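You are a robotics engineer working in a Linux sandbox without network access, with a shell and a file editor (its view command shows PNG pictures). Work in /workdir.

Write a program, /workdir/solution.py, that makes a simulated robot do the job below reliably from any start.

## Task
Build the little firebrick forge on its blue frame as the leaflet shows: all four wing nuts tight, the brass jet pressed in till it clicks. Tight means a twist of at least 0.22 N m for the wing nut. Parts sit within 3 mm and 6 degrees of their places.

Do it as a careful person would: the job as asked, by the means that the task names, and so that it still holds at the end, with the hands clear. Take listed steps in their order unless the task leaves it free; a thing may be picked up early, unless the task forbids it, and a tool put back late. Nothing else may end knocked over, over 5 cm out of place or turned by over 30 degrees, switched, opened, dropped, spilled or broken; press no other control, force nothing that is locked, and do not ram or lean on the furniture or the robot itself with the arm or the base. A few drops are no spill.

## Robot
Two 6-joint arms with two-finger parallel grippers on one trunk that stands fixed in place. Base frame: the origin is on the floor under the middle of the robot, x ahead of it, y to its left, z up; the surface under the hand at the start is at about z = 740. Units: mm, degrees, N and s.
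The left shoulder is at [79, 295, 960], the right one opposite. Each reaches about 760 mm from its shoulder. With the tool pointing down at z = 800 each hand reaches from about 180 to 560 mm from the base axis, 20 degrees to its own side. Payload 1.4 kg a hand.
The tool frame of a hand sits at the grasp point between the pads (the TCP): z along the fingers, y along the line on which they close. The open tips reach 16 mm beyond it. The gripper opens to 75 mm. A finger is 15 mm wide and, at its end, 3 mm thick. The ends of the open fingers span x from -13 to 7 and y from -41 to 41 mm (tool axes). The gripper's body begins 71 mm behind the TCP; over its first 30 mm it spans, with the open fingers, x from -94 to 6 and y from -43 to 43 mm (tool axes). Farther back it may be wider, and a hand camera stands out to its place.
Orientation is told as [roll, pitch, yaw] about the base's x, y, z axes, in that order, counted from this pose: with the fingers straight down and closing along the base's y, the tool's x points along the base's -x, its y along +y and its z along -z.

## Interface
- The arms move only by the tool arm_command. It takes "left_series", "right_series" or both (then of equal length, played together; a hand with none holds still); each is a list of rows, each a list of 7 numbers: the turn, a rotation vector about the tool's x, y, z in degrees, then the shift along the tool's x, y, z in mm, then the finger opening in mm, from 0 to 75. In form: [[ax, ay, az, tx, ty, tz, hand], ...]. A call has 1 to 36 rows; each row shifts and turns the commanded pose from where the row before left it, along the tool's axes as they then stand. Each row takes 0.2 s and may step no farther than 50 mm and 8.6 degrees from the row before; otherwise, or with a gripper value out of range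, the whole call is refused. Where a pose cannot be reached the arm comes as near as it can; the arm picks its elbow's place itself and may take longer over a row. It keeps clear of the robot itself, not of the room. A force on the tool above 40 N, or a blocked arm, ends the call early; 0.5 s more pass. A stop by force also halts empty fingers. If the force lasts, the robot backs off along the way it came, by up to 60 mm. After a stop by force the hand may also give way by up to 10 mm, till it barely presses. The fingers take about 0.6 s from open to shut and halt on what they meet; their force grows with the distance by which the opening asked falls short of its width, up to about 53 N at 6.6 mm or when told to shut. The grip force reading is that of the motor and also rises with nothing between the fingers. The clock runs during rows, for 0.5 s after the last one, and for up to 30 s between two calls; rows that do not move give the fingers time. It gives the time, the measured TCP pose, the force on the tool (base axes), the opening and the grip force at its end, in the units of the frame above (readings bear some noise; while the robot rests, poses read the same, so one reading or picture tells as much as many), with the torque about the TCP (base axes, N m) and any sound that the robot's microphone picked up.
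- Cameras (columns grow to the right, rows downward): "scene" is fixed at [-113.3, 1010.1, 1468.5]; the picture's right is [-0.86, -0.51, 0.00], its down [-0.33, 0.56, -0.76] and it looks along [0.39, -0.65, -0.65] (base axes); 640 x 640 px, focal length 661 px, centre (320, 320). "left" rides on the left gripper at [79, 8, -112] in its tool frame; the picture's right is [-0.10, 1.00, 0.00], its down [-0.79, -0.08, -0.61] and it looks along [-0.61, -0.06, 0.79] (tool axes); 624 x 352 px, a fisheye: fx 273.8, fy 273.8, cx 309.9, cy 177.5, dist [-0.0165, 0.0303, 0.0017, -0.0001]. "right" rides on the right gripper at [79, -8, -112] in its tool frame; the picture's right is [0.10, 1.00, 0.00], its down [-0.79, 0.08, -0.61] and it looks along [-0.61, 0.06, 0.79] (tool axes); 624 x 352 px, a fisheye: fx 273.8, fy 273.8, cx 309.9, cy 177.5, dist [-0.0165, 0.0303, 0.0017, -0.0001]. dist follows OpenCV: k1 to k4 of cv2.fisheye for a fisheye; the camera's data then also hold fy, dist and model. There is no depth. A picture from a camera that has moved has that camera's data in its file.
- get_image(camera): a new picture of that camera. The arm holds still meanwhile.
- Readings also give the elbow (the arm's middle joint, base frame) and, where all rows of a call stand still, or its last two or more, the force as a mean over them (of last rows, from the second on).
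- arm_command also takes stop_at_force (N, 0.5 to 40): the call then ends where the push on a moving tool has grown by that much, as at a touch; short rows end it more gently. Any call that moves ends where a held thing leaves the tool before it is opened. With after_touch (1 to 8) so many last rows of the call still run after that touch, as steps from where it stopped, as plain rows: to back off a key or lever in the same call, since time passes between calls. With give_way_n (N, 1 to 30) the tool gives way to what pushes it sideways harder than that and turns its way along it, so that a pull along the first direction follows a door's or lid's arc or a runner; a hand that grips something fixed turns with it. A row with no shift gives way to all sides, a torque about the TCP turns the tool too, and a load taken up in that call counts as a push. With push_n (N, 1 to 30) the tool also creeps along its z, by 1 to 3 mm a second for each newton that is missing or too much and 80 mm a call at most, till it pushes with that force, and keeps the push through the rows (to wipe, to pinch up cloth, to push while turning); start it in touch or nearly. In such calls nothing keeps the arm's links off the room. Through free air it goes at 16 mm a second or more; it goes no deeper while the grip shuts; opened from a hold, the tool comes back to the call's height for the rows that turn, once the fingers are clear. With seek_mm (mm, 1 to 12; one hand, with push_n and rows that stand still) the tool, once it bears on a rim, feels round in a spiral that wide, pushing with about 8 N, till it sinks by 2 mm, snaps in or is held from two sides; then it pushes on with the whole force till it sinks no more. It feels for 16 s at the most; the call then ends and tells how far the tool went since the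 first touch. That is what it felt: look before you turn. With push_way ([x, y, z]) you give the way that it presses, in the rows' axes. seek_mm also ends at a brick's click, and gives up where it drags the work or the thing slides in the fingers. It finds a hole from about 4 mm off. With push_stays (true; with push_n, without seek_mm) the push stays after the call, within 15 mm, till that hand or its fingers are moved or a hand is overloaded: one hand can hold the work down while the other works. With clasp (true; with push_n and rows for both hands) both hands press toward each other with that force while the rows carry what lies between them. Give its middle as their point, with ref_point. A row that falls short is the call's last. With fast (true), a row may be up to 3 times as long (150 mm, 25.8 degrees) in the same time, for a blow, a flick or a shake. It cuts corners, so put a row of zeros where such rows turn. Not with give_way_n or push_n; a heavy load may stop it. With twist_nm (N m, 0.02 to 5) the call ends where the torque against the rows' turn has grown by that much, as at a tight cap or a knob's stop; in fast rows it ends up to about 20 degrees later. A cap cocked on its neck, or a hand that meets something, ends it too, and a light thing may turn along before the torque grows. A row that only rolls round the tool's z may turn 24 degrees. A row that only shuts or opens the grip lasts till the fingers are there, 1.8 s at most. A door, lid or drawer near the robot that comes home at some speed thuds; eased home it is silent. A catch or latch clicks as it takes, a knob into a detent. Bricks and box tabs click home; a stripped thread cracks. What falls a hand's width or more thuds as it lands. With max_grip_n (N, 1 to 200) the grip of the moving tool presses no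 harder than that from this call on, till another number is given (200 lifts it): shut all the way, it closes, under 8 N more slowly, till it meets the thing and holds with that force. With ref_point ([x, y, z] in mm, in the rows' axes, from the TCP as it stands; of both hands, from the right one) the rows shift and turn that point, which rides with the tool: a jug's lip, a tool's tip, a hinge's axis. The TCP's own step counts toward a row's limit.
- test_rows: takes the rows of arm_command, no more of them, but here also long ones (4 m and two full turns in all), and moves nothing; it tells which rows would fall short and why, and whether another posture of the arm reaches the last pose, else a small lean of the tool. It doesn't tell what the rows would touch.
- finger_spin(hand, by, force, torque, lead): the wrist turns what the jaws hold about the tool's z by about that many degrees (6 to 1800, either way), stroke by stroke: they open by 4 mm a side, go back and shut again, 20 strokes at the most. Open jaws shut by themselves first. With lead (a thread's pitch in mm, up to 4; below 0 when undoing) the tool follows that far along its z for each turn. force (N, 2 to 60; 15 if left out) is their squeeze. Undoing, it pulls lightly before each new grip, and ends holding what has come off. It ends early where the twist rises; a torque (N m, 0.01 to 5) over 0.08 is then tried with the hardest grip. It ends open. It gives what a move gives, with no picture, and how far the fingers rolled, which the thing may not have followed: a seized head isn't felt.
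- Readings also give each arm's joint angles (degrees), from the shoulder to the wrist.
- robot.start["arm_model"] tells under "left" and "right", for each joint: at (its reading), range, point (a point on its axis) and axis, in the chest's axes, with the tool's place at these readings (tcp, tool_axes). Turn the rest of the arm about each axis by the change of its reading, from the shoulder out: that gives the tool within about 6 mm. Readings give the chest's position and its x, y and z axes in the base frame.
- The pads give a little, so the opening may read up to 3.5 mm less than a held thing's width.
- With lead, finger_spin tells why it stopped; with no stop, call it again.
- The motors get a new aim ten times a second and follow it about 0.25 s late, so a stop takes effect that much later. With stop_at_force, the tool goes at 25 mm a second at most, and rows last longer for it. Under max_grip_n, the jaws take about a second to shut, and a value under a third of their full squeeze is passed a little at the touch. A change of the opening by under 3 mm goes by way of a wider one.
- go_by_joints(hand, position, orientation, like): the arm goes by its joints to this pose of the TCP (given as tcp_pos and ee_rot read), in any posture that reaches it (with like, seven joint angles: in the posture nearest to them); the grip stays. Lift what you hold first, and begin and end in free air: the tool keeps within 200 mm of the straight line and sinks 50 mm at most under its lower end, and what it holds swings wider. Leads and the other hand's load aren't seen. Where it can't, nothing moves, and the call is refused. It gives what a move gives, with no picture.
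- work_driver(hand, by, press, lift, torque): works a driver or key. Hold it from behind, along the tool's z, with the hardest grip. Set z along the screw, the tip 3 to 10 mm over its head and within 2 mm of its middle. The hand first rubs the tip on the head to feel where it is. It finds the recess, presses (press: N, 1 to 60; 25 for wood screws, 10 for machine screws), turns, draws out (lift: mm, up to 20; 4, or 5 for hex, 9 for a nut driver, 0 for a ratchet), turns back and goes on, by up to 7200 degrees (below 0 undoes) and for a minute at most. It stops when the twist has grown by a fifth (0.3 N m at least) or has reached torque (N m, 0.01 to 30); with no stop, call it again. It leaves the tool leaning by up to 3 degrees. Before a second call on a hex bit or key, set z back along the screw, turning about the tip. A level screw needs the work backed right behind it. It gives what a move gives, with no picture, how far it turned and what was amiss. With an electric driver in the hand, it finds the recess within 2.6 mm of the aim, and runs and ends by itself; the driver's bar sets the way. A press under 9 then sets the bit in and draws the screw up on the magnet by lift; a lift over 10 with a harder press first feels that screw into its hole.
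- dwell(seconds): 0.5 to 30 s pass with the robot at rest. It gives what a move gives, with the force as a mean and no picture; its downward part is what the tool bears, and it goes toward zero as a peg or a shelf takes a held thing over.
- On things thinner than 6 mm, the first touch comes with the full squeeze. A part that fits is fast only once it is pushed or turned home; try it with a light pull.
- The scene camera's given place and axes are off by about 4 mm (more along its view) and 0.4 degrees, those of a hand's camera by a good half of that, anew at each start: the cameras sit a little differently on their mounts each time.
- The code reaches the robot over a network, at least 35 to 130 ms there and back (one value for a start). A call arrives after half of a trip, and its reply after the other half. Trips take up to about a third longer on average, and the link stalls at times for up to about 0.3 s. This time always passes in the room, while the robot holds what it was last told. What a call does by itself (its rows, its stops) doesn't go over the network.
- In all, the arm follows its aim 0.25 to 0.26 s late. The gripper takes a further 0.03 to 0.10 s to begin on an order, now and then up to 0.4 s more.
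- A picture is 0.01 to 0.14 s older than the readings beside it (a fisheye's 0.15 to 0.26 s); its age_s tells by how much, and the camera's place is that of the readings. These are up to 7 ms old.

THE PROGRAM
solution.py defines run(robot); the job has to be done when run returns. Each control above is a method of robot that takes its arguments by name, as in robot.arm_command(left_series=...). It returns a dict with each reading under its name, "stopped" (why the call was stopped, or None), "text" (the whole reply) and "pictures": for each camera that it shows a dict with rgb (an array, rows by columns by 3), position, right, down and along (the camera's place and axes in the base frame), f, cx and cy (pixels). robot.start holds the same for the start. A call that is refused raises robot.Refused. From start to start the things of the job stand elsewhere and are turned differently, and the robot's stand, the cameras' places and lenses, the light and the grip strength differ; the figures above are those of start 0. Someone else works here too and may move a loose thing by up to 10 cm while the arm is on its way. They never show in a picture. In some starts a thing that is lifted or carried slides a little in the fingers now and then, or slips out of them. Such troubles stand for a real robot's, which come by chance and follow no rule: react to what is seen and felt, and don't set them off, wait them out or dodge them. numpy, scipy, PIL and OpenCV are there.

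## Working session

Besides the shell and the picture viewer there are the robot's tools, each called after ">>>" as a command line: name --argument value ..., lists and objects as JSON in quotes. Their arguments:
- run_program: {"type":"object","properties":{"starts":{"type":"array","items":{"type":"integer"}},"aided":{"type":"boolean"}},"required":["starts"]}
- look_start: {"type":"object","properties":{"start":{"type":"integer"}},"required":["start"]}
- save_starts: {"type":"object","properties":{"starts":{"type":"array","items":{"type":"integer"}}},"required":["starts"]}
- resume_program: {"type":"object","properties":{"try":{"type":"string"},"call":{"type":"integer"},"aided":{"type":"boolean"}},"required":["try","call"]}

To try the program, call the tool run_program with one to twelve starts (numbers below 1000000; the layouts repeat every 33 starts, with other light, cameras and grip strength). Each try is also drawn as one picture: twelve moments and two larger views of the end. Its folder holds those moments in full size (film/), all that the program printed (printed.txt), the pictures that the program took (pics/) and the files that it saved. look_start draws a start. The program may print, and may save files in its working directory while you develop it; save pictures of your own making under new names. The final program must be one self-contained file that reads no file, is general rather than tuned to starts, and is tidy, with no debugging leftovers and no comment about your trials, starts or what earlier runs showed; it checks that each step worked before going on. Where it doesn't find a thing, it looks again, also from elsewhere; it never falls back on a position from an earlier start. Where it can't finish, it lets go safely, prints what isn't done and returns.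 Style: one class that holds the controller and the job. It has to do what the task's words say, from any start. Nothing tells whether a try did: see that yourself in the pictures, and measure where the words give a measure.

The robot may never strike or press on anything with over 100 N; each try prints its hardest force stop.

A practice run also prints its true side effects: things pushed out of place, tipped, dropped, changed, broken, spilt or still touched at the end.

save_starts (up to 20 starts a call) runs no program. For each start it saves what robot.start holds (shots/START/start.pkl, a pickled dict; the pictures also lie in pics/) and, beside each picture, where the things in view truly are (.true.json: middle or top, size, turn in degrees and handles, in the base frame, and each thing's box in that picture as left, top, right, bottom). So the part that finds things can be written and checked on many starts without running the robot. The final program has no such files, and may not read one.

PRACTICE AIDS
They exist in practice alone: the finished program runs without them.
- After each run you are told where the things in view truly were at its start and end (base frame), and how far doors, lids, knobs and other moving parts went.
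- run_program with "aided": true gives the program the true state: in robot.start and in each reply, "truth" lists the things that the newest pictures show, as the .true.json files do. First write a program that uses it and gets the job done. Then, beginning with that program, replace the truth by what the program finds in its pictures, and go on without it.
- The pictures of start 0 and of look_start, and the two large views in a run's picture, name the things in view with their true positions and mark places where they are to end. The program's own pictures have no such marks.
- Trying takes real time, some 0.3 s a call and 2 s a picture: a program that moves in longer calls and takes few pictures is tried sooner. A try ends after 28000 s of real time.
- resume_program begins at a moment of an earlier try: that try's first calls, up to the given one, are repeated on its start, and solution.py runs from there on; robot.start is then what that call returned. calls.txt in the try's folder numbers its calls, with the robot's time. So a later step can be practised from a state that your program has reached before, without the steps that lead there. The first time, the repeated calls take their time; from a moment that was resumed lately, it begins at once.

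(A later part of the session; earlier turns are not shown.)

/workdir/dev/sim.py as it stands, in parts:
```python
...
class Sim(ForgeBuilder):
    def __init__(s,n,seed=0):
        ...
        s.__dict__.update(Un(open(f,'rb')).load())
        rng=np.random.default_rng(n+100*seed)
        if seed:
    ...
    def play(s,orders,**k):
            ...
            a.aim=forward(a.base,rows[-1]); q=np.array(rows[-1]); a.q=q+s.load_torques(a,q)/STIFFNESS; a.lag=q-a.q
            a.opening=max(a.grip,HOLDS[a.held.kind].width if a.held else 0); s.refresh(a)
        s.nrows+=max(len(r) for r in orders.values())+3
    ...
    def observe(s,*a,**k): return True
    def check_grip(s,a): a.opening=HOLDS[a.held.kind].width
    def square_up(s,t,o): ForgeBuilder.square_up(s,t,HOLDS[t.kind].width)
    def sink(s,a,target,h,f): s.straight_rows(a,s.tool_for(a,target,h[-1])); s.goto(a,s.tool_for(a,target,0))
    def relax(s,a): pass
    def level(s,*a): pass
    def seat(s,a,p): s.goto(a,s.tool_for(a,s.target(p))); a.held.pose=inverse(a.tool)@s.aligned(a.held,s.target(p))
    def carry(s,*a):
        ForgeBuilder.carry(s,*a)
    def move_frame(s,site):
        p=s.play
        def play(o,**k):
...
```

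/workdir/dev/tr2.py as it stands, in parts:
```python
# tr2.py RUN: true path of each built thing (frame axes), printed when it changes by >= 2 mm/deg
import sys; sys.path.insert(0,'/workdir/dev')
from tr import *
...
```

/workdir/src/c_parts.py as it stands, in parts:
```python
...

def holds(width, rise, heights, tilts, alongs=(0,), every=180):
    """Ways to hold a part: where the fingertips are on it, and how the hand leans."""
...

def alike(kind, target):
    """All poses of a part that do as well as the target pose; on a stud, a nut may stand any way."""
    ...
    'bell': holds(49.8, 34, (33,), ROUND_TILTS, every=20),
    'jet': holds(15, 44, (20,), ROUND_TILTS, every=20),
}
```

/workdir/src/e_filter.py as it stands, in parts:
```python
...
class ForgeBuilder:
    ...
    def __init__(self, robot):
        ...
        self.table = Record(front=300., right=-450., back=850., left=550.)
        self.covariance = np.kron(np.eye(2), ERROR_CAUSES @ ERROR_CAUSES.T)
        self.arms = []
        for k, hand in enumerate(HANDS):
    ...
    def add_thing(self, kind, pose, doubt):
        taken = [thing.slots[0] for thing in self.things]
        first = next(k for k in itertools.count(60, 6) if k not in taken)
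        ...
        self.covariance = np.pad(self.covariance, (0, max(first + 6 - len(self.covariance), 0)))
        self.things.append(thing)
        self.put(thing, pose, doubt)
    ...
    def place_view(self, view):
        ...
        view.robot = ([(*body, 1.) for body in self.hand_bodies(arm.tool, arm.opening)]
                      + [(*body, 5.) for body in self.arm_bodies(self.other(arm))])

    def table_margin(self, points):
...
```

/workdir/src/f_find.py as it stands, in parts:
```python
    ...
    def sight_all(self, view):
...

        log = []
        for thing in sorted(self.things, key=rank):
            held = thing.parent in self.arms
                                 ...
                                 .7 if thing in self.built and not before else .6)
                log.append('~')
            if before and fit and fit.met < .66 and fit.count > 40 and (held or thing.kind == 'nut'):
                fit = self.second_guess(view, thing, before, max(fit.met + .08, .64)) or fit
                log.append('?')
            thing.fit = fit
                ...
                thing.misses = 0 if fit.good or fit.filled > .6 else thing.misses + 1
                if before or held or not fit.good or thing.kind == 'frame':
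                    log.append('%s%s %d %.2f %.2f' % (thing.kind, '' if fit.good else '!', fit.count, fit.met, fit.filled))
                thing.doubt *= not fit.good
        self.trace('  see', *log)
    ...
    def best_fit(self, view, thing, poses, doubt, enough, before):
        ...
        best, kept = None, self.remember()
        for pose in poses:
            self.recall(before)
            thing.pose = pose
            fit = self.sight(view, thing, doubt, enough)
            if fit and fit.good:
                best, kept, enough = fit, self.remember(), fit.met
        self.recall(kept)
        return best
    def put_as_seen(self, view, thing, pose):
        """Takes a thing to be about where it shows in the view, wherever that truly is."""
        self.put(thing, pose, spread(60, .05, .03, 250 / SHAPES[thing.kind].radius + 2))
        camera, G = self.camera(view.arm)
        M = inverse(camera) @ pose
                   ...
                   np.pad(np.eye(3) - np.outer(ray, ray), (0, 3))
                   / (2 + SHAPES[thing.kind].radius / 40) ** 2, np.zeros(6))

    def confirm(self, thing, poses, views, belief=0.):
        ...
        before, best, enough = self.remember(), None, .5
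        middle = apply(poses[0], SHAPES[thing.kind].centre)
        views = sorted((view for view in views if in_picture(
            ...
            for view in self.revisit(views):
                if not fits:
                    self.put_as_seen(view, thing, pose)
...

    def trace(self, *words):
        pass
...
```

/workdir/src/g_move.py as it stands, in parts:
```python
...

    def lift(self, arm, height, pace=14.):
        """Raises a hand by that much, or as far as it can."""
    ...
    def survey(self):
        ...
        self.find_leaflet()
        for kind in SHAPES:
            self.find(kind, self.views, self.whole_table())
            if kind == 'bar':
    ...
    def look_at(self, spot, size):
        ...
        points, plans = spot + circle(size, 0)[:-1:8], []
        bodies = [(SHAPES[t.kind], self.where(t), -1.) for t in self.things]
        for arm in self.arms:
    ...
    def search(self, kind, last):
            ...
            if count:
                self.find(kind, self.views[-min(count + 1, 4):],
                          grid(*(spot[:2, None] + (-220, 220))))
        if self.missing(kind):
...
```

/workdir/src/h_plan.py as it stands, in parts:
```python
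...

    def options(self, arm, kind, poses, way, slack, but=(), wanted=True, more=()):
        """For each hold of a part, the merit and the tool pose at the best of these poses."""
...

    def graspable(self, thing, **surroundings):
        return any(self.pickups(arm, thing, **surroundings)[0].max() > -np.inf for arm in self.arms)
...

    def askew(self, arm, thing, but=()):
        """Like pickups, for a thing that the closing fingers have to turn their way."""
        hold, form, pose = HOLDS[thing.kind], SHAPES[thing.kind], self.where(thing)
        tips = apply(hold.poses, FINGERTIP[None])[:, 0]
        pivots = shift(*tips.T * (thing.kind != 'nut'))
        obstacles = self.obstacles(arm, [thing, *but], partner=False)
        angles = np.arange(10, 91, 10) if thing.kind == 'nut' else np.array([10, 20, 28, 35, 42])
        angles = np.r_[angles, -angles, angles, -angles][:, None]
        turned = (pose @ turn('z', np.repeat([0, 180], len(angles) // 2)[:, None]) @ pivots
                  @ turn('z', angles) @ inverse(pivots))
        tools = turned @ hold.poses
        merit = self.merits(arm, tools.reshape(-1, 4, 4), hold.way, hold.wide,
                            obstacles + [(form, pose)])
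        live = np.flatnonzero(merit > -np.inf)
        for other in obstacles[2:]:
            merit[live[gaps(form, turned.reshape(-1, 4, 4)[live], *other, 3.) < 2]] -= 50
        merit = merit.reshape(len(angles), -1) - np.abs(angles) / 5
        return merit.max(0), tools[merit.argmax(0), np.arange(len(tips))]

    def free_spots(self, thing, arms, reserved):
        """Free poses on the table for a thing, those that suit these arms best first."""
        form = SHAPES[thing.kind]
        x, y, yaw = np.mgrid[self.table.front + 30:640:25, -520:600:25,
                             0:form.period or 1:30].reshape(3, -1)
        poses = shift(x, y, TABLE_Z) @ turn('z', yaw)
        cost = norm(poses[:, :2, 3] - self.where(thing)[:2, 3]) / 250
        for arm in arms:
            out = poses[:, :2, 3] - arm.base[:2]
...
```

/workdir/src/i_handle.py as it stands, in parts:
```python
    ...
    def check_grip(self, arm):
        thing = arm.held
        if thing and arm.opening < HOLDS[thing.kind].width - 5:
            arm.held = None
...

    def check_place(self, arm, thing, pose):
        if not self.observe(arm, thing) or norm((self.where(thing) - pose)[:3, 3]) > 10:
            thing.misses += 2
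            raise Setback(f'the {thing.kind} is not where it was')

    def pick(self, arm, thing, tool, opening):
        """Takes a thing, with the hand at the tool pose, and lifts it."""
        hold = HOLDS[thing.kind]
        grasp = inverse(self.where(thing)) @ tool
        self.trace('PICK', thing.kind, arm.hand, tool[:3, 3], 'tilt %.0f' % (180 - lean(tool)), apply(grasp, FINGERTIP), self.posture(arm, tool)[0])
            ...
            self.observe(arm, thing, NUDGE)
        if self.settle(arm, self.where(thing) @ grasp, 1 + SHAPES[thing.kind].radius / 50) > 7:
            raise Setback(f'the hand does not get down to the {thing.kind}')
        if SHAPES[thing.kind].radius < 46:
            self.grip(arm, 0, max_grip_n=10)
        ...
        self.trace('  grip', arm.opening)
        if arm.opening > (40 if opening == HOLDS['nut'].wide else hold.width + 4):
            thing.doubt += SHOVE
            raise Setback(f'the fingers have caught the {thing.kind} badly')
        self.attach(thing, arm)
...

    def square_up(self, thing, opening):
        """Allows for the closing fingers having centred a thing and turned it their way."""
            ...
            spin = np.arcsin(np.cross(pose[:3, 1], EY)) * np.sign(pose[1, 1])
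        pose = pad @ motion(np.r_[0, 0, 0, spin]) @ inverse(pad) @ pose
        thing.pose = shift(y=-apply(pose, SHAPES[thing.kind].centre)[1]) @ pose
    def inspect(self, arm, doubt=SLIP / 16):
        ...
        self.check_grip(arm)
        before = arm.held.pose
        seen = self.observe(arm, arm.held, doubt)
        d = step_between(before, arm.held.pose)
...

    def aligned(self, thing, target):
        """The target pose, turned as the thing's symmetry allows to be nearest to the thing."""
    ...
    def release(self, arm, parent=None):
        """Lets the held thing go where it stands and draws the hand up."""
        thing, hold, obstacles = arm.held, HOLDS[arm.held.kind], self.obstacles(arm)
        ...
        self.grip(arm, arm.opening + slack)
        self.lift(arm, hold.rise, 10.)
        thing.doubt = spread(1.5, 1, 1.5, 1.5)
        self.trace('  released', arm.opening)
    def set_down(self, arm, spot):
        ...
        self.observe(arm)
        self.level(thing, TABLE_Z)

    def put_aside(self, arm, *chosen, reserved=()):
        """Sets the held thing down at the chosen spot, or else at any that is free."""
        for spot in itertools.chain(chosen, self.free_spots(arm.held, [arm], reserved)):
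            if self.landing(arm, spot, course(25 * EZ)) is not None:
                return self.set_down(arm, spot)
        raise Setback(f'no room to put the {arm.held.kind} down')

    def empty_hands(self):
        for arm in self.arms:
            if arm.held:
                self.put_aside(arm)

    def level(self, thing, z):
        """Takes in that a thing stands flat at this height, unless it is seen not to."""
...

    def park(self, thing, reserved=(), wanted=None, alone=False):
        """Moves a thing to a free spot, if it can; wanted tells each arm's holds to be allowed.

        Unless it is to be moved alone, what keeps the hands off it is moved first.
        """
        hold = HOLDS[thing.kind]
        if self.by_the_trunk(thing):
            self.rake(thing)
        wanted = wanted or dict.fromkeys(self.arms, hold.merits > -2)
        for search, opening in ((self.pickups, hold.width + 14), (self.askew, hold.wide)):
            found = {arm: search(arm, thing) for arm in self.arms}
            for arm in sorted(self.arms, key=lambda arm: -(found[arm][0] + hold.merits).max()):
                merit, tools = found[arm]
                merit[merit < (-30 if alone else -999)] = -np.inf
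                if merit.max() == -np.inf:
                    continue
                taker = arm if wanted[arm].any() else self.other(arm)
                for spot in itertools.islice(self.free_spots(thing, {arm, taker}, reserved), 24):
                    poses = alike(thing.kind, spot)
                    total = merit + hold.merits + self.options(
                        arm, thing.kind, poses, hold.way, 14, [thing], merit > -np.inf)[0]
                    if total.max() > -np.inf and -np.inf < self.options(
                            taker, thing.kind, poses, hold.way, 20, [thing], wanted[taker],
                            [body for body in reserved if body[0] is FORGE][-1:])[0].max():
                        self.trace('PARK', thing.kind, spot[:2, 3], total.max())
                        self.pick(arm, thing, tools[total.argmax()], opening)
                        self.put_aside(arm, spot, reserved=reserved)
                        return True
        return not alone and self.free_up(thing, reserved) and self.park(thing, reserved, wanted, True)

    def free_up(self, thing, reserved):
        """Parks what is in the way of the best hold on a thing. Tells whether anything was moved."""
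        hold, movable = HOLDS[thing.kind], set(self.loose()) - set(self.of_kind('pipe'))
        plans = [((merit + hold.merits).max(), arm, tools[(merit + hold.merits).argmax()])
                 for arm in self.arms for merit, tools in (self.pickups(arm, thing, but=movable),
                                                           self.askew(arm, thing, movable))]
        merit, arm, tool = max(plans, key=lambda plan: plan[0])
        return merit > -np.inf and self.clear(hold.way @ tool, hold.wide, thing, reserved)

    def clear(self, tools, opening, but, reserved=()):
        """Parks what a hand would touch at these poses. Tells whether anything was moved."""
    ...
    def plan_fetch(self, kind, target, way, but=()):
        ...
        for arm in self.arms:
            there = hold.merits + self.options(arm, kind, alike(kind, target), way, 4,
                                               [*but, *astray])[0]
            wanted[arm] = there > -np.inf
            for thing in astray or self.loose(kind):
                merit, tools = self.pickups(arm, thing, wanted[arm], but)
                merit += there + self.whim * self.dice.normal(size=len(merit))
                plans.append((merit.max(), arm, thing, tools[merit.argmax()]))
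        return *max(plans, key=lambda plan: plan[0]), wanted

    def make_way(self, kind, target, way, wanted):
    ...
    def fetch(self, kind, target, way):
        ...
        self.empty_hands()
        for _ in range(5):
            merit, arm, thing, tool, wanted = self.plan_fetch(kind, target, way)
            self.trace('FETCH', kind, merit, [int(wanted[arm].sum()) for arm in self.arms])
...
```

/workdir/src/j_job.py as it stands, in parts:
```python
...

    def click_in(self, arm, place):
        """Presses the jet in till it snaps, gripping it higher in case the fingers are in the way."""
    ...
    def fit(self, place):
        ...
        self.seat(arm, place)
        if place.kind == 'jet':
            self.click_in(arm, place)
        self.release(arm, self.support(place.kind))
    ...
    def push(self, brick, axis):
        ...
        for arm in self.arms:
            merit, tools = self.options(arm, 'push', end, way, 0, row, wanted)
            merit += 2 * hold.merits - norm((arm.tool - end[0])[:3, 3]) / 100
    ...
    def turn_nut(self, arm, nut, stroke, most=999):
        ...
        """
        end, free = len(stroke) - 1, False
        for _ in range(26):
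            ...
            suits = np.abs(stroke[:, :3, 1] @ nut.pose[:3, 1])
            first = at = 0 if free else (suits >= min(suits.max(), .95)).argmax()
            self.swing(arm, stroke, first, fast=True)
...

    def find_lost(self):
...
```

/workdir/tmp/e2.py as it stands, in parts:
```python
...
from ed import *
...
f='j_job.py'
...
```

```bash
cd /workdir; cat > dev/final.py <<'E'
# final.py : solution.py = src without the tracing
import ast,glob,re
s=''.join(open(f).read() for f in sorted(glob.glob('/workdir/src/*.py')))
L=s.split('\n'); drop=set()
for n in ast.walk(ast.parse(s)):
    if isinstance(n,ast.Expr) and isinstance(n.value,ast.Call) and isinstance(n.value.func,ast.Attribute) and n.value.func.attr in('trace','checkpoint'):
        drop|=set(range(n.lineno-1,n.end_lineno))
    if isinstance(n,ast.FunctionDef) and n.name in('trace','checkpoint'): drop|=set(range(n.lineno-2,n.end_lineno))
s='\n'.join(l for i,l in enumerate(L) if i not in drop and not l.endswith('# dev'))
s+='''

def run(robot):
    builder = ForgeBuilder(robot)
    try:
        builder.work()
    finally:
        builder.finish()
'''
compile(s,'solution.py','exec'); open('/workdir/solution.py','w').write(s)
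print(len(s.split('\n')),'lines; long:',[i+1 for i,l in enumerate(s.split('\n')) if len(l)>105], re.findall('trace|checkpoint',s))
E
cat > tmp/e1.py <<'E'
import sys; sys.path.insert(0,'/workdir/dev')
from ed import *
# dev-only lines
rep('e_filter.py',"        log = []\n" if 0 else "        self.covariance = np.kron(np.eye(2), ERROR_CAUSES @ ERROR_CAUSES.T)\n",
"""        kinds = [kind for kind in COUNTS for _ in range(COUNTS[kind])]
        self.kit = [Record(kind=kind, slots=60 + 6 * k + np.arange(6)) for k, kind in enumerate(kinds)]
        self.covariance = np.pad(np.kron(np.eye(2), ERROR_CAUSES @ ERROR_CAUSES.T), (0, 6 * len(kinds)))
""")
between('e_filter.py',"        taken = [thing.slots[0]","        self.things.append(thing)","""        thing = next(thing for thing in self.kit if thing.kind == kind and thing not in self.things)
        thing.fit = None
""")
rep('e_filter.py',"""                      + [(*body, 5.) for body in self.arm_bodies(self.other(arm))])""","""                      + [(*body, 5.) for body in self.arm_bodies(self.other(arm))]
                      + [(TRUNK, np.eye(4), -13.)])""")
rep('f_find.py',"        log = []\n","        log = []  # dev\n")
rep('f_find.py',"log.append('~')","log.append('~')  # dev")
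rep('f_find.py',"log.append('?')","log.append('?')  # dev")
rep('f_find.py',"or thing.kind == 'frame':\n","or thing.kind == 'frame':  # dev\n")
rep('f_find.py',"fit.met, fit.filled))\n","fit.met, fit.filled))  # dev\n")
between('i_handle.py',"        before = arm.held.pose\n","    def aligned","""        before = arm.held.pose  # dev
        self.observe(arm, arm.held, doubt)
        self.trace('  inhand', step_between(before, arm.held.pose) / (1, 1, 1, DEG, DEG, DEG))

""")
rep('g_move.py',"bodies = [(SHAPES[t.kind], self.where(t), -1.) for t in self.things]","bodies = [(TRUNK, np.eye(4), 0.), *((SHAPES[t.kind], self.where(t), -1.) for t in self.things)]")
# nut regrip
rep('j_job.py',"end, free = len(stroke) - 1, False","end, free, held = len(stroke) - 1, False, True")
rep('j_job.py',"min(suits.max(), .95)).argmax()","min(suits.max(), .96 if held else .997)).argmax()")
# centring
rep('j_job.py',"    def click_in(self","""    def centre(self, arm, place):
        \"\"\"Uses the play of a burner part in its socket to bring it over the frame's middle.\"\"\"
        trim = np.zeros(2)
        for gain in (.2, .6, .6, .6, .6):
            off = (inverse(self.where(self.frame)) @ self.where(arm.held))[:2, 3]
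            if norm(off) < 1:
                return
            trim = np.clip(trim - gain * off, -3, 3)
            self.peck(arm, place, shift(*trim) @ place.pose, [4, -1], 1.5)

    def click_in(self""")
rep('j_job.py',"""        if place.kind == 'jet':
            self.click_in""","""        if place.kind in ('nozzle', 'pipe'):
            self.centre(arm, place)
        if place.kind == 'jet':
            self.click_in""")
# stances
between('c_parts.py',"def holds(","def alike","""def holds(width, rise, heights, tilts, alongs=(0,), every=180, deepest=99.):
    \"\"\"Ways to hold a part: where the fingertips are on it, and how the hand leans.\"\"\"
    height, tilt, along = np.array(list(itertools.product(heights, tilts, alongs)), float).T
    poses = (shift(along + np.minimum(.135 * (tilt - 15), deepest), 0,
                   height + 5.6 * np.abs(np.sin(tilt * DEG)))
             @ turn('y', -tilt) @ DOWN @ shift(*-FINGERTIP))
    return Record(width=width, wide=min(3.3 * width, 75), rise=rise, way=course(rise * EZ), poses=poses,
                  headings=turn('z', np.arange(0, 360, every)), stance=np.eye(4), goals=[np.eye(4)],
                  merits=-((tilt - 15) / 22) ** 2 - (along / 25) ** 2 - (height - heights[0]) / 4)


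def tipped(kind, axis, angle):
    \"\"\"The pose of a part that is tipped about one of its axes and rests on the origin.\"\"\"
    form = SHAPES[kind]
    pose = turn(axis, angle) @ shift(*-form.centre)
    return shift(z=-apply(pose, np.vstack([form.hull, form.edges[:, :3]]))[:, 2].min()) @ pose


def fallen(kind, axis, angle, goals, width, height, alongs=(0,)):
    \"\"\"Ways to hold a part that lies tipped by an angle. Let go at one of the goal angles, it falls
    upright or nearer to it.\"\"\"
    hold = holds(width, 34, (height,), range(-33, 55, 7), alongs)
    hold.stance = tipped(kind, axis, angle)
    hold.goals = [tipped(kind, axis, goal) for goal in (*goals, angle)]
    spot = shift(np.mean(alongs))
    hold.poses = np.vstack([inverse(hold.stance) @ spot @ T @ inverse(spot) @ hold.poses
                            for T in hold.headings])
    hold.merits, hold.headings = np.tile(hold.merits / 3, 2), hold.headings[:1]
    return hold


""")
rep('c_parts.py',"""    'jet': holds(15, 44, (20,), ROUND_TILTS, every=20),
}
""","""    'jet': holds(15, 44, (20,), (*ROUND_TILTS, 76), every=20, deepest=2.9),
}
FALLEN = {
    'flat': [fallen('flat', 'x', 90, (22, 40), 32, 38, (-40, -20, 0, 20, 40))],
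    'bored': [fallen('bored', 'x', 90, (22, 40), 32, 38, (-30, 30))],
    'long': [fallen('long', 'x', 90, (21, 26), 57, 24, (-40, -20, 0, 20, 40))],
    'short': [fallen('short', 'x', 90, (21, 26), 56, 24), fallen('short', 'y', 90, (0, 25), 38, 45)],
    'nut': [fallen('nut', 'x', 90, (10, 20, 30), 37, 1.7, (0,)),
            fallen('nut', 'x', 123, (38, 43, 60), 37, 1.7, (0,))],
    'nozzle': [fallen('nozzle', 'y', 73, (0, 12), 42, 13, (2,)),
               fallen('nozzle', 'y', 108, (12, 20, 60), 42, 13, (2,)),
               fallen('nozzle', 'y', 180, (95, 108), 42, 13)],
    'pipe': [fallen('pipe', 'y', 90, (0,), 21, 3, (10, 25))],
    'bell': [fallen('bell', 'y', 74, (0, 10), 49.8, 17, (17,)),
             fallen('bell', 'y', 180, (95, 115), 29.6, 34)],
    'jet': [Record(**{**vars(HOLDS['jet']), 'stance': tipped('jet', 'y', -90),
                      'goals': [tipped('jet', 'y', -90)]})],
}
""")
between('h_plan.py',"    def options(","    def graspable","""    def options(self, arm, hold, poses, way, slack, but=(), wanted=True, more=()):
        \"\"\"For each way to hold a part, the merit and the tool pose at the best of these poses.\"\"\"
        tools = poses[:, None] @ hold.poses
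        wanted = np.broadcast_to(wanted, tools.shape[:2])
        merit = np.full(tools.shape[:2], -np.inf)
        merit[wanted] = self.merits(arm, tools[wanted], way, hold.width + slack,
                                    [*self.obstacles(arm, but, partner=False), *more])
        return merit.max(0), tools[merit.argmax(0), np.arange(len(hold.poses))]

    def hold_for(self, thing):
        \"\"\"The ways to hold a part as it lies.\"\"\"
        return max([HOLDS[thing.kind], *FALLEN.get(thing.kind, ())],
                   key=lambda hold: hold.stance[2, :3] @ self.where(thing)[2, :3])

    def pickups(self, arm, thing, wanted=True, but=(), more=()):
        hold, pose = self.hold_for(thing), self.where(thing)
        return self.options(arm, hold, pose @ hold.headings, hold.way, 14, [thing, *but], wanted,
                            [*more, *[(SHAPES[thing.kind], pose)] * int(lean(pose) > 15)])

""")
rep('h_plan.py',"""        tips = apply(hold.poses, FINGERTIP[None])[:, 0]
        pivots""","""        if self.hold_for(thing) is not hold:
            return self.pickups(arm, thing, but=but)
        tips = apply(hold.poses, FINGERTIP[None])[:, 0]
        pivots""")
rep('h_plan.py',"def free_spots(self, thing, arms, reserved):","def free_spots(self, thing, stance, arms, reserved):")
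rep('h_plan.py',"Free poses on the table for a thing, those","Free poses on the table for a thing in a stance, those")
rep('h_plan.py',"""0:form.period or 1:30].reshape(3, -1)
        poses = shift(x, y, TABLE_Z) @ turn('z', yaw)""","""0:360 if lean(stance) else form.period or 1:30].reshape(3, -1)
        poses = shift(x, y, TABLE_Z) @ turn('z', yaw) @ stance""")
rep('j_job.py',"self.options(arm, 'push', end","self.options(arm, hold, end")
rep('i_handle.py',"self.options(arm, kind, alike","self.options(arm, hold, alike")
rep('i_handle.py',"""        if thing and arm.opening < HOLDS[thing.kind].width - 5:""","""        if thing and arm.opening < min(HOLDS[thing.kind].width, thing.hold.width) - 5:""")
between('i_handle.py',"    def check_place","    def pick","""    def check_place(self, arm, thing, pose):
        \"\"\"Makes sure that a thing is at about this pose, unless the robot's trunk hides it.\"\"\"
        seen = self.observe(arm, thing)
        if (not seen and (pose[0, 3] > 240 or thing.fit and thing.fit.count > 40)
                or norm((self.where(thing) - pose)[:3, 3]) > 10):
            thing.misses += 2
            raise Setback(f'the {thing.kind} is not where it was')

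""")
rep('i_handle.py',"""        hold = HOLDS[thing.kind]
        grasp =""","""        hold = thing.hold = self.hold_for(thing)
        grasp =""")
rep('i_handle.py',"""radius / 50) > 7:
""","""radius / 50) > 7:
            self.distrust(thing)
""")
rep('i_handle.py',"""            thing.doubt += SHOVE
            raise Setback(f'the fingers""","""            self.distrust(thing)
            raise Setback(f'the fingers""")
rep('i_handle.py',"(40 if opening == HOLDS['nut'].wide else hold.width + 4)","(40 if opening == HOLDS['nut'].wide else hold.width + 4)")
between('i_handle.py',"    def square_up","        pose = pad @","""    def distrust(self, thing):
        \"\"\"Doubts the place of a thing that a hand has fumbled; if that goes on, gives it up.\"\"\"
        thing.doubt += SHOVE
        if self.whim and norm((self.where(thing) - self.where(self.frame))[:2, 3]) > 110:
            self.lose(thing)

    def square_up(self, thing, opening):
        \"\"\"Allows for the closing fingers having centred a thing and turned it their way.\"\"\"
        pose, pad = thing.pose, shift(*FINGERTIP)
        spin = np.cross(pose[:3, 2], pose[:3, 2] * (1, 0, 1))
        if thing.kind == 'nut':
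            slant = wrap(np.degrees(np.arctan2(pose[1, 0], pose[1, 1])), 180)
            most = 2.4 * max(opening, 9) - 20 if opening < 34 else 90
            pose = pose @ turn('z', np.clip(slant, -most, most) - slant)
        elif SHAPES[thing.kind].period:
            across = pose[:3, np.abs(pose[1, :3]).argmax()]
            spin = np.arcsin(np.cross(across, EY)) * np.sign(across[1])
""")
rep('i_handle.py',"""        self.lift(arm, hold.rise, 10.)
""","""        if abs(arm.tool[2, 1]) > .5:
            self.glide(arm, arm.tool @ shift(z=-30), 6.)
        self.lift(arm, hold.rise, 10.)
""")
rep('i_handle.py',"and draws the hand up.","and draws the hand clear of it.")
between('i_handle.py',"        self.level(thing, TABLE_Z)\n","    def empty_hands","""        self.level(thing, TABLE_Z)
        if lean(spot) > 1 or thing.fit and thing.fit.met < .6:
            self.lose(thing)
            self.search(thing.kind, self.last_seen)

    def put_aside(self, arm, *chosen, reserved=()):
        \"\"\"Sets the held thing down at the chosen spot, or else at any that is free.\"\"\"
        free = (self.free_spots(arm.held, stance, [arm], reserved)
                for stance in (np.eye(4), *(hold.stance for hold in FALLEN.get(arm.held.kind, ()))))
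        for spot in itertools.chain(chosen, *(itertools.islice(spots, 150) for spots in free)):
            if self.landing(arm, spot, course(25 * EZ)) is not None:
                return self.set_down(arm, spot)
        raise Setback(f'no room to put the {arm.held.kind} down')

""")
between('i_handle.py',"    def park(","    def clear(","""    def park(self, thing, reserved=(), wanted=None, alone=False):
        \"\"\"Moves a thing to a free spot, if it can; wanted tells each arm's holds to be allowed.

        A fallen thing is turned toward upright on the way. Unless it is to be moved alone, what
        keeps the hands off it is moved first.
        \"\"\"
        if self.by_the_trunk(thing):
            self.rake(thing)
        hold, usual = self.hold_for(thing), HOLDS[thing.kind]
        wanted = wanted or dict.fromkeys(self.arms, (usual.merits > -2) | (hold is not usual))
        forge = [body for body in reserved if body[0] is FORGE][-1:]
        searches = [(self.pickups, hold.width + 14), (self.askew, hold.wide)][:1 + (hold is usual)]
        for stance, (search, opening) in itertools.product(hold.goals, searches):
            found = {arm: search(arm, thing) for arm in self.arms}
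            for arm in sorted(self.arms, key=lambda arm: -(found[arm][0] + hold.merits).max()):
                merit, tools = found[arm]
                merit[merit < (-30 if alone else -999)] = -np.inf
                taker = arm if wanted[arm].any() else self.other(arm)
                for spot in itertools.islice(self.free_spots(thing, stance, {arm, taker}, reserved),
                                             24 * int(merit.max() > -np.inf)):
                    total = merit + hold.merits + self.options(
                        arm, hold, spot @ hold.headings, hold.way, 14 if hold is usual else 6,
                        [thing], merit > -np.inf)[0]
                    after = spot if hold.poses is usual.poses else spot @ inverse(stance)
                    if total.max() > -np.inf and -np.inf < self.options(
                            taker, usual, after @ usual.headings, usual.way, 20, [thing],
                            wanted[taker], forge)[0].max():
                        self.trace('PARK', thing.kind, spot[:2, 3], total.max(), lean(self.where(thing)), '->', lean(spot))
                        self.pick(arm, thing, tools[total.argmax()], opening)
                        self.put_aside(arm, spot, reserved=reserved)
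                        return True
        return not alone and self.free_up(thing, reserved) and self.park(thing, reserved, wanted, True)

    def free_up(self, thing, reserved):
        \"\"\"Parks what is in the way of the best hold on a thing. Tells whether anything was moved.\"\"\"
        hold, movable = self.hold_for(thing), set(self.loose()) - set(self.of_kind('pipe'))
        plans = [((merit + hold.merits).max(), arm, tools[(merit + hold.merits).argmax()])
                 for arm in self.arms for merit, tools in (self.pickups(arm, thing, but=movable),
                                                           self.askew(arm, thing, movable))]
        merit, arm, tool = max(plans, key=lambda plan: plan[0])
        return merit > -np.inf and self.clear(hold.way @ tool, hold.wide, thing, reserved)

""")
rep('i_handle.py',"""            for thing in astray or self.loose(kind):
                merit, tools = self.pickups(arm, thing, wanted[arm], but)
                merit += there + self.whim * self.dice.normal(size=len(merit))
                plans.append((merit.max(), arm, thing, tools[merit.argmax()]))
""","""            for thing in astray or self.loose(kind):
                if self.hold_for(thing).poses is hold.poses:
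                    merit, tools = self.pickups(arm, thing, wanted[arm], but)
                    merit += there + self.whim * self.dice.normal(size=len(merit))
                    plans.append((merit.max(), arm, thing, tools[merit.argmax()]))
""")
rep('i_handle.py',"        for _ in range(5):\n            merit, arm, thing","        for _ in range(7):\n            merit, arm, thing")
between('j_job.py',"    def find_lost","        for kind in SHAPES:\n            if kind != 'rest'","""    def lose(self, thing):
        \"\"\"Gives up what is known of a thing's place, so that it will be searched for.\"\"\"
        self.last_seen = apply(self.where(thing), SHAPES[thing.kind].centre)
        self.things.remove(thing)

    def find_lost(self):
        \"\"\"Looks after the things that were missed in the pictures, and searches for those gone.\"\"\"
        for thing in list(self.things):
            if thing.misses > 1 and thing not in self.built and thing.kind != 'leaflet':
                form, seen = SHAPES[thing.kind], False
                self.trace('LOST', thing.kind, thing.misses, self.where(thing)[:3, 3])
                if thing.misses < 9:
                    thing.doubt += SHOVE
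                    self.look_at(apply(self.where(thing), form.centre) + form.high[2] / 2 * EZ,
                                 form.radius / 2)
                    seen = thing.fit and thing.fit.good and thing.fit.met > .58
                if seen or thing is self.frame and self.built:
                    thing.misses = 0
                else:
                    self.lose(thing)
""")
# finding
rep('f_find.py',"""        self.put(thing, pose, spread(60, .05, .03, 250 / SHAPES[thing.kind].radius + 2))
""","""        size, tipped_over = SHAPES[thing.kind].radius, lean(pose) > .01
        self.put(thing, pose, spread(60, .05 + tipped_over * size / 20, .03 + 4 * tipped_over,
                                     250 / size + 2))
""")
rep('f_find.py',"""(0, 3))
                   / (2 + SHAPES[thing.kind].radius / 40) ** 2, np.zeros(6))""","""(0, 3)) / (2 + size / 40) ** 2, np.zeros(6))""")
rep('f_find.py',"""    def trace(self""","""    def tumble(self, kind, views, pose):
        \"\"\"The pose near this one, at any height and slant, that a part's colour bears out best.\"\"\"
        form, count = SHAPES[kind], 600
        inner, poses = .9 * (form.hull - form.centre), pose[None] @ shift(*form.centre)
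        near = [t for t in self.things
                if norm((self.where(t) - pose)[:3, 3]) < SHAPES[t.kind].radius + 160]
        for size in np.geomspace(30, 2, 12):
            x, y, z, *spin = self.dice.normal(0, size, (6, count))
            poses = shift(x, y, z) @ poses[np.arange(count) % len(poses)]
            for axis, angle in zip('xyz', spin):
                poses = poses @ turn(axis, .7 * angle)
            points = apply(poses, inner)
            room = np.min([points[..., 2] - TABLE_Z, *(distance(
                SHAPES[t.kind].solids, apply(inverse(self.where(t)), points)) for t in near)], (0, 2))
            score = chart(views, form.colours[0], points).mean(1) - np.abs(room - 2) / 60
            poses = poses[np.argsort(-score)[:30]]
        return poses[0] @ shift(*-form.centre)

    def find_fallen(self, kind, views, points, enough):
        \"\"\"Looks in the views for a thing that may stand, lie or lean on another.\"\"\"
        form, poses = SHAPES[kind], []
        self.mask(views)
        for stance in [np.eye(4), *[shift(z=14)] * (kind == 'pipe'),
                       *(hold.stance for hold in FALLEN.get(kind, ()))]:
            for pose, _ in itertools.islice(self.candidates(kind, views, points, stance), 2):
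                middle = shift(*apply(pose, form.centre))
                yaws = np.arange(0, 360 if lean(stance) else form.period or 1,
                                 45 if form.radius < 45 else 90 if kind == 'frame' else 360)
                poses += list(middle @ turn('z', yaws) @ inverse(middle) @ pose)
                if kind in (*BRICKS, 'bar'):
                    poses.append(self.tumble(kind, views, pose))
        if poses:
            before = self.remember()
            thing = self.add_thing(kind, poses[0], 0 * PICTURE_NOISE)
            if self.confirm(thing, poses, views, .5) < enough:
                self.recall(before)
            else:
                self.trace('FOUND', kind, self.where(thing)[:3, 3], lean(self.where(thing)))
                self.level(thing, TABLE_Z)

    def trace(self""")
rep('g_move.py',"""                self.find(kind, self.views[-min(count + 1, 4):],
                          grid(*(spot[:2, None] + (-220, 220))))""","""                self.find_fallen(kind, self.views[-min(count + 1, 4):],
                                 grid(*(spot[:2, None] + (-220, 220))), max(.68 - count / 30, .54))""")
E
python tmp/e1.py && python dev/final.py
```

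```text
2511 lines; long: [2278] []
```

```bash
cd /workdir; cat > tmp/e2.py <<'E'
import sys; sys.path.insert(0,'/workdir/dev')
from ed import *
between('f_find.py',"        middle = apply(poses[0], SHAPES[thing.kind].centre)","                if not fits:","""        for pose in poses:
            middle, fits = apply(pose, SHAPES[thing.kind].centre), []
            showing = [view for view in views if in_picture(
                view.lens, project(view.lens, apply(inverse(view.camera), middle)))]
            showing.sort(key=lambda view: norm(view.camera[:3, 3] - middle))
            for view in self.revisit(showing[:7]):
""")
rep('f_find.py',"""                middle = shift(*apply(pose, form.centre))
""","""                if kind == 'flat' and self.missing('bored') and self.is_bored(pose, views):
                    continue
                middle = shift(*apply(pose, form.centre))
""")
rep('/workdir/dev/sim.py',"        rng=np.random","        s.kit=list(s.things)\n        rng=np.random")
rep('/workdir/dev/sim.py',"HOLDS[a.held.kind].width if a.held","a.held.hold.width if a.held")
rep('/workdir/dev/sim.py',"a.opening=HOLDS[a.held.kind].width","a.opening=a.held.hold.width")
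rep('/workdir/dev/sim.py',"square_up(s,t,HOLDS[t.kind].width)","square_up(s,t,t.hold.width)")
rep('/workdir/dev/sim.py',"    def relax(s,a): pass","""    def relax(s,a): pass
    def lose(s,t):
        P=s.where(t); c=apply(P,SHAPES[t.kind].centre); H=[HOLDS[t.kind],*FALLEN.get(t.kind,())]
        Ps=P@HOLDS[t.kind].headings if SHAPES[t.kind].period else P@turn('z',np.arange(360))
        h,P=max(((h,Q) for h in H for Q in Ps),key=lambda x:x[0].stance[2,:3]@x[1][2,:3])
        t.pose=shift(*c[:2],740)@turn('z',heading(P@inverse(h.stance)))@h.stance
    def search(s,*a): pass""")
E
python tmp/e2.py; cat > dev/sim2.py <<'E'
# dry run of righting: sim2.py layouts n
import sys; sys.path.insert(0,'/workdir/dev')
from sim import *
import io
for n in eval(sys.argv[1]):
    b=Sim(n); b.prepare_site(); rng=np.random.default_rng(n); seen=set()
    for p in b.places:
        if p.kind not in seen and (len(sys.argv)<4 or p.kind in sys.argv[3]):
            seen.add(p.kind); f=io.BytesIO(); Pk(f).dump({k:v for k,v in b.__dict__.items() if k not in ('robot','views')}); i=b.places.index(p)
            for h in FALLEN.get(p.kind,()):
                out=[]; t0=time.time()
                for k in range(int(sys.argv[2])):
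                    c=Sim.__new__(Sim); f.seek(0); c.__dict__=Un(f).load(); c.robot=b.robot; c.views=[]; c.log=[]; q=c.places[i]
                    t=c.loose(p.kind)[0]; P0=c.where(t)
                    for _ in range(999):
                        xy=P0[:2,3]+(c.frame.pose-P0)[:2,3]*rng.uniform(0,.6)+rng.normal(0,50,2)
                        P=shift(*xy,740)@turn('z',rng.uniform(0,360))@h.stance
                        if c.table_margin(apply(P,SHAPES[t.kind].hull)).min()>10 and xy[0]>220 and all(gaps(SHAPES[t.kind],P[None],SHAPES[o.kind],c.where(o),5.)[0]>3 for o in c.things if o is not t): break
                    t.pose=P
                    c.loose=lambda *k,c=c,t=t:[x for x in Sim.loose(c,*k) if not k or x is t]
                    try: c.fetch(q.kind,c.target(q),course(*q.entry@c.where(c.frame)[:3,:3].T)); r=''
                    except Setback as e: r=f'FAIL{xy.round()}{e}'[:40]
                    out.append(r+'/'.join(l.split()[-1][:-2] if l.split()[1]==p.kind else l.split()[1] for l in c.log if l.startswith('PARK'))+('t'+[l for l in c.log if l.startswith('PICK')][-1].split('tilt ')[1][:2] if p.kind=='jet' and not r else ''))
                print(n,p.kind,round(lean(h.stance)),' | '.join(out),'%.0fs'%(time.time()-t0),flush=True)
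        b.build(p)
E
(timeout 500 python dev/sim2.py [3] 5 > tmp/o1.txt 2>&1 & timeout 500 python dev/sim2.py [28] 5 > tmp/o2.txt 2>&1; wait); cat tmp/o1.txt tmp/o2.txt | cut -c1-220
```

```text
3 flat 90 FAIL[359. 416.]the place is out of reach22 | 40 | 40 | FAIL[328. 436.]the place is out of reach22 | FAIL[338. 386.]the place is out of reach22 16s
3 long 90 26 | 21 | 26 | 21 | 26 17s
3 short 90 FAIL[ 532. -126.]no way to bring a short90/90/90/90/90/90/90 | 21 | 21 | 21 | FAIL[ 432. -117.]no way to bring a short 24s
3 short 90 FAIL[ 341. -126.]no way to bring a short90/90/90/90/90/90/90 | 90/25 | 90/25 | 0 | 25 23s
3 bored 90 22 | 22 | 22 | 22 | 22 8s
3 nut 90 FAIL[ 406. -320.]no way to bring a nut t90/90/90/90/90/90/90 | FAIL[ 459. -282.]no way to bring a nut t90/90/90/90/90/90/90 | FAIL[ 360. -184.]no way to bring a nut t90/90/90/90/90/90/90 | FAIL[ 401. -259.]no wa
3 nut 123 FAIL[ 441. -291.]no room to put the nut 123 | FAIL[ 447. -321.]no room to put the nut 123 | FAIL[ 410. -276.]no room to put the nut 123 | FAIL[ 423. -222.]no room to put the nut bell/123 | FAIL[ 383. -180.]no r
3 nozzle 73 FAIL[466. -92.]no way to bring a nozzle  | 12 | 12 | FAIL[499. -70.]no way to bring a nozzle  | 0 10s
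3 nozzle 108 60/0 | 108/12 | FAIL[483. -89.]no way to bring a nozzle  | FAIL[554. -43.]no way to bring a nozzle  | FAIL[527. -16.]no way to bring a nozzle  17s
3 nozzle 180 108/12 | 180/108/20 | 95/20 | FAIL[525.   6.]no way to bring a nozzle  | 180/108/60/0 36s
3 pipe 90 bell/0 | 0 | bell/jet/0 | 0 | FAIL[ 247. -108.]no way to bring a pipe  11s
3 bell 74 74/0 | FAIL[ 437. -123.]no way to bring a bell  | 0 | jet/74/10 | 0 13s
3 bell 180 95/0 | 95/0 | 95/0 | 115/0 | 95/0 13s
3 jet 90 t30 | FAIL[ 378. -161.]no way to bring a jet t | FAIL[ 274. -131.]no way to bring a jet t | t14 | FAIL[ 350. -163.]no way to bring a jet t 3s
28 flat 90 22 | 22 | 22 | 22 | 22 12s
28 long 90 90/26 | 26 | 26 | 21 | 21 22s
28 short 90 26 | FAIL[ 382. -155.]no way to bring a short | 26 | 26 | 26 13s
28 short 90 0 | 90/0 | 25 | 25 | 0 11s
28 bored 90 22 | 22 | 22 | 22 | 22 9s
28 nut 90 FAIL[ 459. -155.]no way to bring a nut t | FAIL[ 473. -208.]no way to bring a nut t90/90/90/90/90/90/90 | FAIL[ 364. -238.]no way to bring a nut t90/90/90/90/90/90/90 | FAIL[ 421. -206.]no way to bring a nut t9
28 nut 123 FAIL[ 430. -279.]no room to put the nut 123 | FAIL[ 416. -316.]no room to put the nut 123 | FAIL[ 397. -370.]no room to put the nut 123 | FAIL[ 393. -186.]no room to put the nut 123 | FAIL[ 351. -161.]no room 
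28 nozzle 73 0 | 0 | 12 | 12 | 0 11s
28 nozzle 108 60/0 | 12 | FAIL[ 323. -170.]no way to bring a nozzl60/73/73/73/73/73/73 | 108/60/0 | 60/12 51s
28 nozzle 180 108/12 | 95/60/0 | 108/60/0 | 95/60/12 | 95/60/0 42s
28 pipe 90 0 | 0 | FAIL[ 418. -156.]no way to bring a pipe 90/90/90/90/90/90/90 | 0 | FAIL[ 373. -157.]no way to bring a pipe 90/90/90/90/90/90/90 29s
28 bell 74 0 | 0 | 74/0 | 0 | 0 6s
28 bell 180 115/0 | 95/10 | 95/0 | 115/0 | 115/10 13s
28 jet 90 t22 | FAIL[ 252. -254.]no way to bring a jet t | FAIL[ 267. -163.]no way to bring a jet t | FAIL[269. -28.]no way to bring a jet to  | t30 3s
```

```bash
cd /workdir; cat > tmp/e3.py <<'E'
import sys; sys.path.insert(0,'/workdir/dev')
from ed import *
rep('c_parts.py',"pose = turn(axis, angle) @ shift(*-form.centre)","pose = turn(axis, angle) @ turn('z', 90 * (kind == 'nut')) @ shift(*-form.centre)")
between('c_parts.py',"    'nut': [fallen","    'nozzle': [fallen","""    'nut': [fallen('nut', 'y', 90, (15, 30), 37, 1.7, (6,)),
            fallen('nut', 'y', 123, (43, 65), 37, 1.7, (5,))],
""")
between('c_parts.py',"    'jet': [Record",None,"""    'jet': [fallen('jet', 'y', -90, (), 15, 1.9)],
}
""")
rep('c_parts.py',"""    return Record(width=width, wide=min(3.3 * width, 75), rise=rise, way=course(rise * EZ), poses=poses,
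                  headings=turn('z', np.arange(0, 360, every)), stance=np.eye(4), goals=[np.eye(4)],
""","""    return Record(width=width, least=width - 5, most=width + 4, wide=min(3.3 * width, 75),
                  rise=rise, way=course(rise * EZ), stance=np.eye(4), goals=[np.eye(4)],
                  poses=poses, headings=turn('z', np.arange(0, 360, every)),
""")
rep('c_parts.py',"    hold.stance = tipped(kind, axis, angle)\n","    hold.stance, hold.least, hold.most, hold.wide = tipped(kind, axis, angle), 5, 72, min(4 * width, 75)\n")
rep('i_handle.py',"arm.opening < min(HOLDS[thing.kind].width, thing.hold.width) - 5","arm.opening < thing.hold.least")
rep('i_handle.py',"else hold.width + 4)","else hold.most)")
between('h_plan.py',"    def pickups(","    def graspable","""    def pickups(self, arm, thing, wanted=True, but=(), more=(), hold=None):
        hold, pose = hold or self.hold_for(thing), self.where(thing)
        return self.options(arm, hold, pose @ hold.headings, hold.way, 14, [thing, *but], wanted,
                            [*more, *[(SHAPES[thing.kind], pose)] * int(lean(pose) > 15)])

""")
between('h_plan.py',"    def askew(","    def free_spots","""    def askew(self, arm, thing, but=()):
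        \"\"\"Like pickups, for a thing that the closing fingers have to turn their way.\"\"\"
        hold, form, pose = self.hold_for(thing), SHAPES[thing.kind], self.where(thing)
        square = pose @ hold.headings[:2, None, None] @ hold.poses
        tips = apply(square, FINGERTIP[None]) if form.radius > 45 else apply(pose, form.centre[None])
        pivots = shift(*np.moveaxis(tips[..., 0, :], -1, 0))
        angles = np.array([10, 20, 28, 35, 42]) if form.radius > 45 else np.arange(10, 91, 10)
        angles = np.r_[angles, -angles][:, None]
        turns = pivots @ turn('z', angles + np.zeros(square.shape[:3])) @ inverse(pivots)
        tools = (turns @ square).reshape(-1, len(hold.poses), 4, 4)
        obstacles = self.obstacles(arm, [thing, *but], partner=False)
        merit = self.merits(arm, tools.reshape(-1, 4, 4), hold.way, hold.wide,
                            obstacles + [(form, pose)])
        live = np.flatnonzero(merit > -np.inf)
        for other in obstacles[2:]:
            merit[live[gaps(form, turns.reshape(-1, 4, 4)[live] @ pose, *other, 3.) < 2]] -= 50
        merit = (merit.reshape(turns.shape[:3]) - np.abs(angles) / 5).reshape(tools.shape[:2])
        return merit.max(0), tools[merit.argmax(0), np.arange(len(hold.poses))]

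""")
rep('h_plan.py',"""        cost = norm(poses[:, :2, 3] - self.where(thing)[:2, 3]) / 250
""","""        cost = (norm(poses[:, :2, 3] - self.where(thing)[:2, 3]) / 250
                + self.dice.uniform(0, 60, len(poses)) * bool(lean(stance)))
""")
rep('i_handle.py',"""                if self.hold_for(thing).poses is hold.poses:
                    merit, tools = self.pickups(arm, thing, wanted[arm], but)
""","""                if self.hold_for(thing) is hold or kind == 'jet':
                    merit, tools = self.pickups(arm, thing, wanted[arm], but, hold=hold)
""")
rep('i_handle.py',"after = spot if hold.poses is usual.poses else","after = spot if thing.kind == 'jet' else")
rep('i_handle.py',"24 * int(merit.max() > -np.inf))","(24 if hold is usual else 60) * int(merit.max() > -np.inf))")
between('g_move.py',"    def lift(","        spare =","""    def lift(self, arm, height, pace=14., way=EZ):
        \"\"\"Raises a hand by that much, or as far as it can.\"\"\"
        poses = shift(*np.outer(way, np.linspace(height, 0, 12))) @ arm.tool
""")
rep('i_handle.py',"self.glide(arm, arm.tool @ shift(z=-30), 6.)","self.lift(arm, 30, 6., -arm.tool[:3, 2])")
E
python tmp/e3.py; python -c "
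import sys; sys.path.insert(0,'dev')
from lib import *
print({k:round(v.radius) for k,v in SHAPES.items()})"
(timeout 560 python dev/sim2.py [3] 5 > tmp/o1.txt 2>&1 & timeout 560 python dev/sim2.py [28] 5 > tmp/o2.txt 2>&1; wait); cat tmp/o1.txt tmp/o2.txt | cut -c1-220
```

```text
{'frame': 151, 'leaflet': 262, 'flat': 82, 'bored': 82, 'long': 89, 'short': 49, 'bar': 98, 'bell': 43, 'nozzle': 38, 'pipe': 45, 'rest': 62, 'jet': 24, 'nut': 21}
3 flat 90 40 | 40 | 40 | 40 | 40 8s
3 long 90 26 | 21 | 21 | 21 | 26 7s
3 short 90 21 | 21 | 21 | 21 | FAIL[ 432. -117.]no way to bring a shortbell 8s
3 short 90 25 | 90/90/25 | 90/90/25 | 0 | 25 17s
3 bored 90 22 | 22 | 22 | 22 | 22 5s
3 nut 90 30 | 15 | 90/15 | 15 | 30 7s
3 nut 123 65/15 | 123/43 | 43 | 123/43 | bell/43 11s
3 nozzle 73 FAIL[466. -92.]no way to bring a nozzle bell | 12 | 12 | FAIL[499. -70.]no way to bring a nozzle  | 0 9s
3 nozzle 108 60/73/0 | 108/60/0 | FAIL[483. -89.]no way to bring a nozzle  | FAIL[554. -43.]no way to bring a nozzle  | FAIL[527. -16.]no way to bring a nozzle  11s
3 nozzle 180 108/12 | 180/108/60/0 | 95/60/12 | FAIL[525.   6.]no way to bring a nozzle  | 180/108/20 17s
3 pipe 90 bell/0 | 0 | bell/jet/0 | 0 | FAIL[ 247. -108.]no way to bring a pipe  10s
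3 bell 74 74/0 | FAIL[ 437. -123.]no way to bring a bell  | 0 | jet/74/10 | 0 8s
3 bell 180 95/10 | 95/0 | 95/0 | 115/0 | 95/0 6s
3 jet 90 t30 | 90t14 | 90t22 | t14 | 90t14 9s
28 flat 90 22 | 22 | 22 | 22 | 22 11s
28 long 90 26 | 21 | 26 | 21 | 21 10s
28 short 90 21 | FAIL[ 382. -155.]no way to bring a short | 21 | 21 | 21 8s
28 short 90 0 | 90/25 | 25 | 25 | 0 10s
28 bored 90 22 | 22 | 22 | 22 | 22 5s
28 nut 90 FAIL[ 459. -155.]no way to bring a nut t | 90/15 | 15 | 15 | 15 7s
28 nut 123 43 | 43 | 65/90/90/15 | 123/123/43 | 43 12s
28 nozzle 73 0 | 0 | 12 | 12 | 0 7s
28 nozzle 108 60/0 | 12 | 60/0 | 108/20 | 60/0 13s
28 nozzle 180 108/60/0 | 95/60/0 | 108/60/12 | 95/60/0 | 95/60/0 17s
28 pipe 90 0 | 0 | 90/0 | 0 | 90/0 7s
28 bell 74 0 | 0 | 74/0 | 0 | 0 4s
28 bell 180 115/0 | 95/0 | 95/0 | 115/10 | 115/0 7s
28 jet 90 t22 | 90t30 | 90t30 | FAIL[269. -28.]no way to bring a jet to  | t30 5s
```

```bash
cd /workdir
cat > dev/x_drop.py <<'E'
LIMIT=1500
def run(robot):
    import os
    b=begin(robot); b.robot.limit=time.time()+LIMIT
    n=int(os.getcwd().split('start')[-1]); rng=np.random.default_rng(n)
    todo=[['long','flat','nut','jet','bell','short'],['flat','short','nut','pipe','nozzle','bar'],['jet0','long','bar','nut','nozzle','flat']][n%3]
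    def attempt(f,name):
        for k in range(4):
            b.whim=k
            try:
                b.find_lost(); return f()
            except (Setback,robot.Refused) as e:
                b.trace('SETBACK',name,e); b.back_off()
                if 'not to be found' in str(e): break
        raise Setback('gave up')
    ff=ForgeBuilder.find_fallen
    def find_fallen(s,kind,views,points,enough):
        Pk(open(f'ff_{s.robot.n}.pkl','wb')).dump(({k:v for k,v in s.__dict__.items() if k not in('robot','views')},kind,views,points[[0,-1],[0,-1]]))
        ff(s,kind,views,points,enough)
        s.tries=getattr(s,'tries',0)+1 if s.missing(kind) else 0
        if s.tries>5: s.tries=0; COUNTS[kind]-=1; raise Setback('not to be found')
    Dev.find_fallen=find_fallen
    try:
        b.survey(); attempt(b.prepare_site,'site')
        for kind in todo:
          try:
            park=kind=='jet0'; kind=kind.rstrip('0')
            p=[p for p in b.places if p.kind==kind]; p=p[rng.integers(len(p))]
            t=b.loose(kind); t=t[rng.integers(len(t))]
            Dev.loose=lambda s,*k:[x for x in ForgeBuilder.loose(s,*k) if not k or x is t]
            target=b.where(b.frame)@p.pose; way=course(30*EZ)
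            for k in range(3*park):
                b.trace('TEST park jet'); attempt(lambda:b.park(t),kind)
                if lean(b.where(t))>30: break
            for k in range(3-2*park):
                b.trace('TEST',kind,k)
                arm=attempt(lambda:b.fetch(kind,target,way),kind)
                b.trace('GOT',kind,t.fit and t.fit.met)
                if k==2 or park: break
                tool=b.landing(arm,target,way); b.reach(arm,arm.tool)
                rows=b.rows_along(arm,b.route(arm,way[-1]@tool),45)
                P=(forward(arm.base,np.array(rows))@t.pose)[:,:3,3]
                m=max(min(rng.integers(5,9),(norm(P[:,:2]-target[:2,3])>170).sum()-1),2)
                real=b.robot.__getattr__('arm_command')
                def cmd(**kw):
                    for r in kw[arm.hand+'_series'][-2:]: r[6]=min(arm.opening+14,75)
                    return real(**kw)
                b.robot.arm_command=cmd; b.play({arm:rows[:m+1]}); del b.robot.arm_command
                arm.grip=arm.opening; arm.held=None; b.attach(t,None); t.misses=9
                b.trace('DROP',kind,b.where(t)[:3,3]); b.back_off()
            attempt(b.empty_hands,kind)
          except Setback as e:
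            b.trace('FAILED',kind,e)
            for a in b.arms:
                if a.held: b.release(a)
          except (TypeError,ValueError) as e:
            traceback.print_exc(file=b.robot.log)
          Dev.loose=ForgeBuilder.loose
    except Exception as e:
        traceback.print_exc(file=b.robot.log); b.robot.log.flush(); print('CRASH',repr(e))
E
python dev/mk.py dev/x_drop.py
```

```text
(no output)
```

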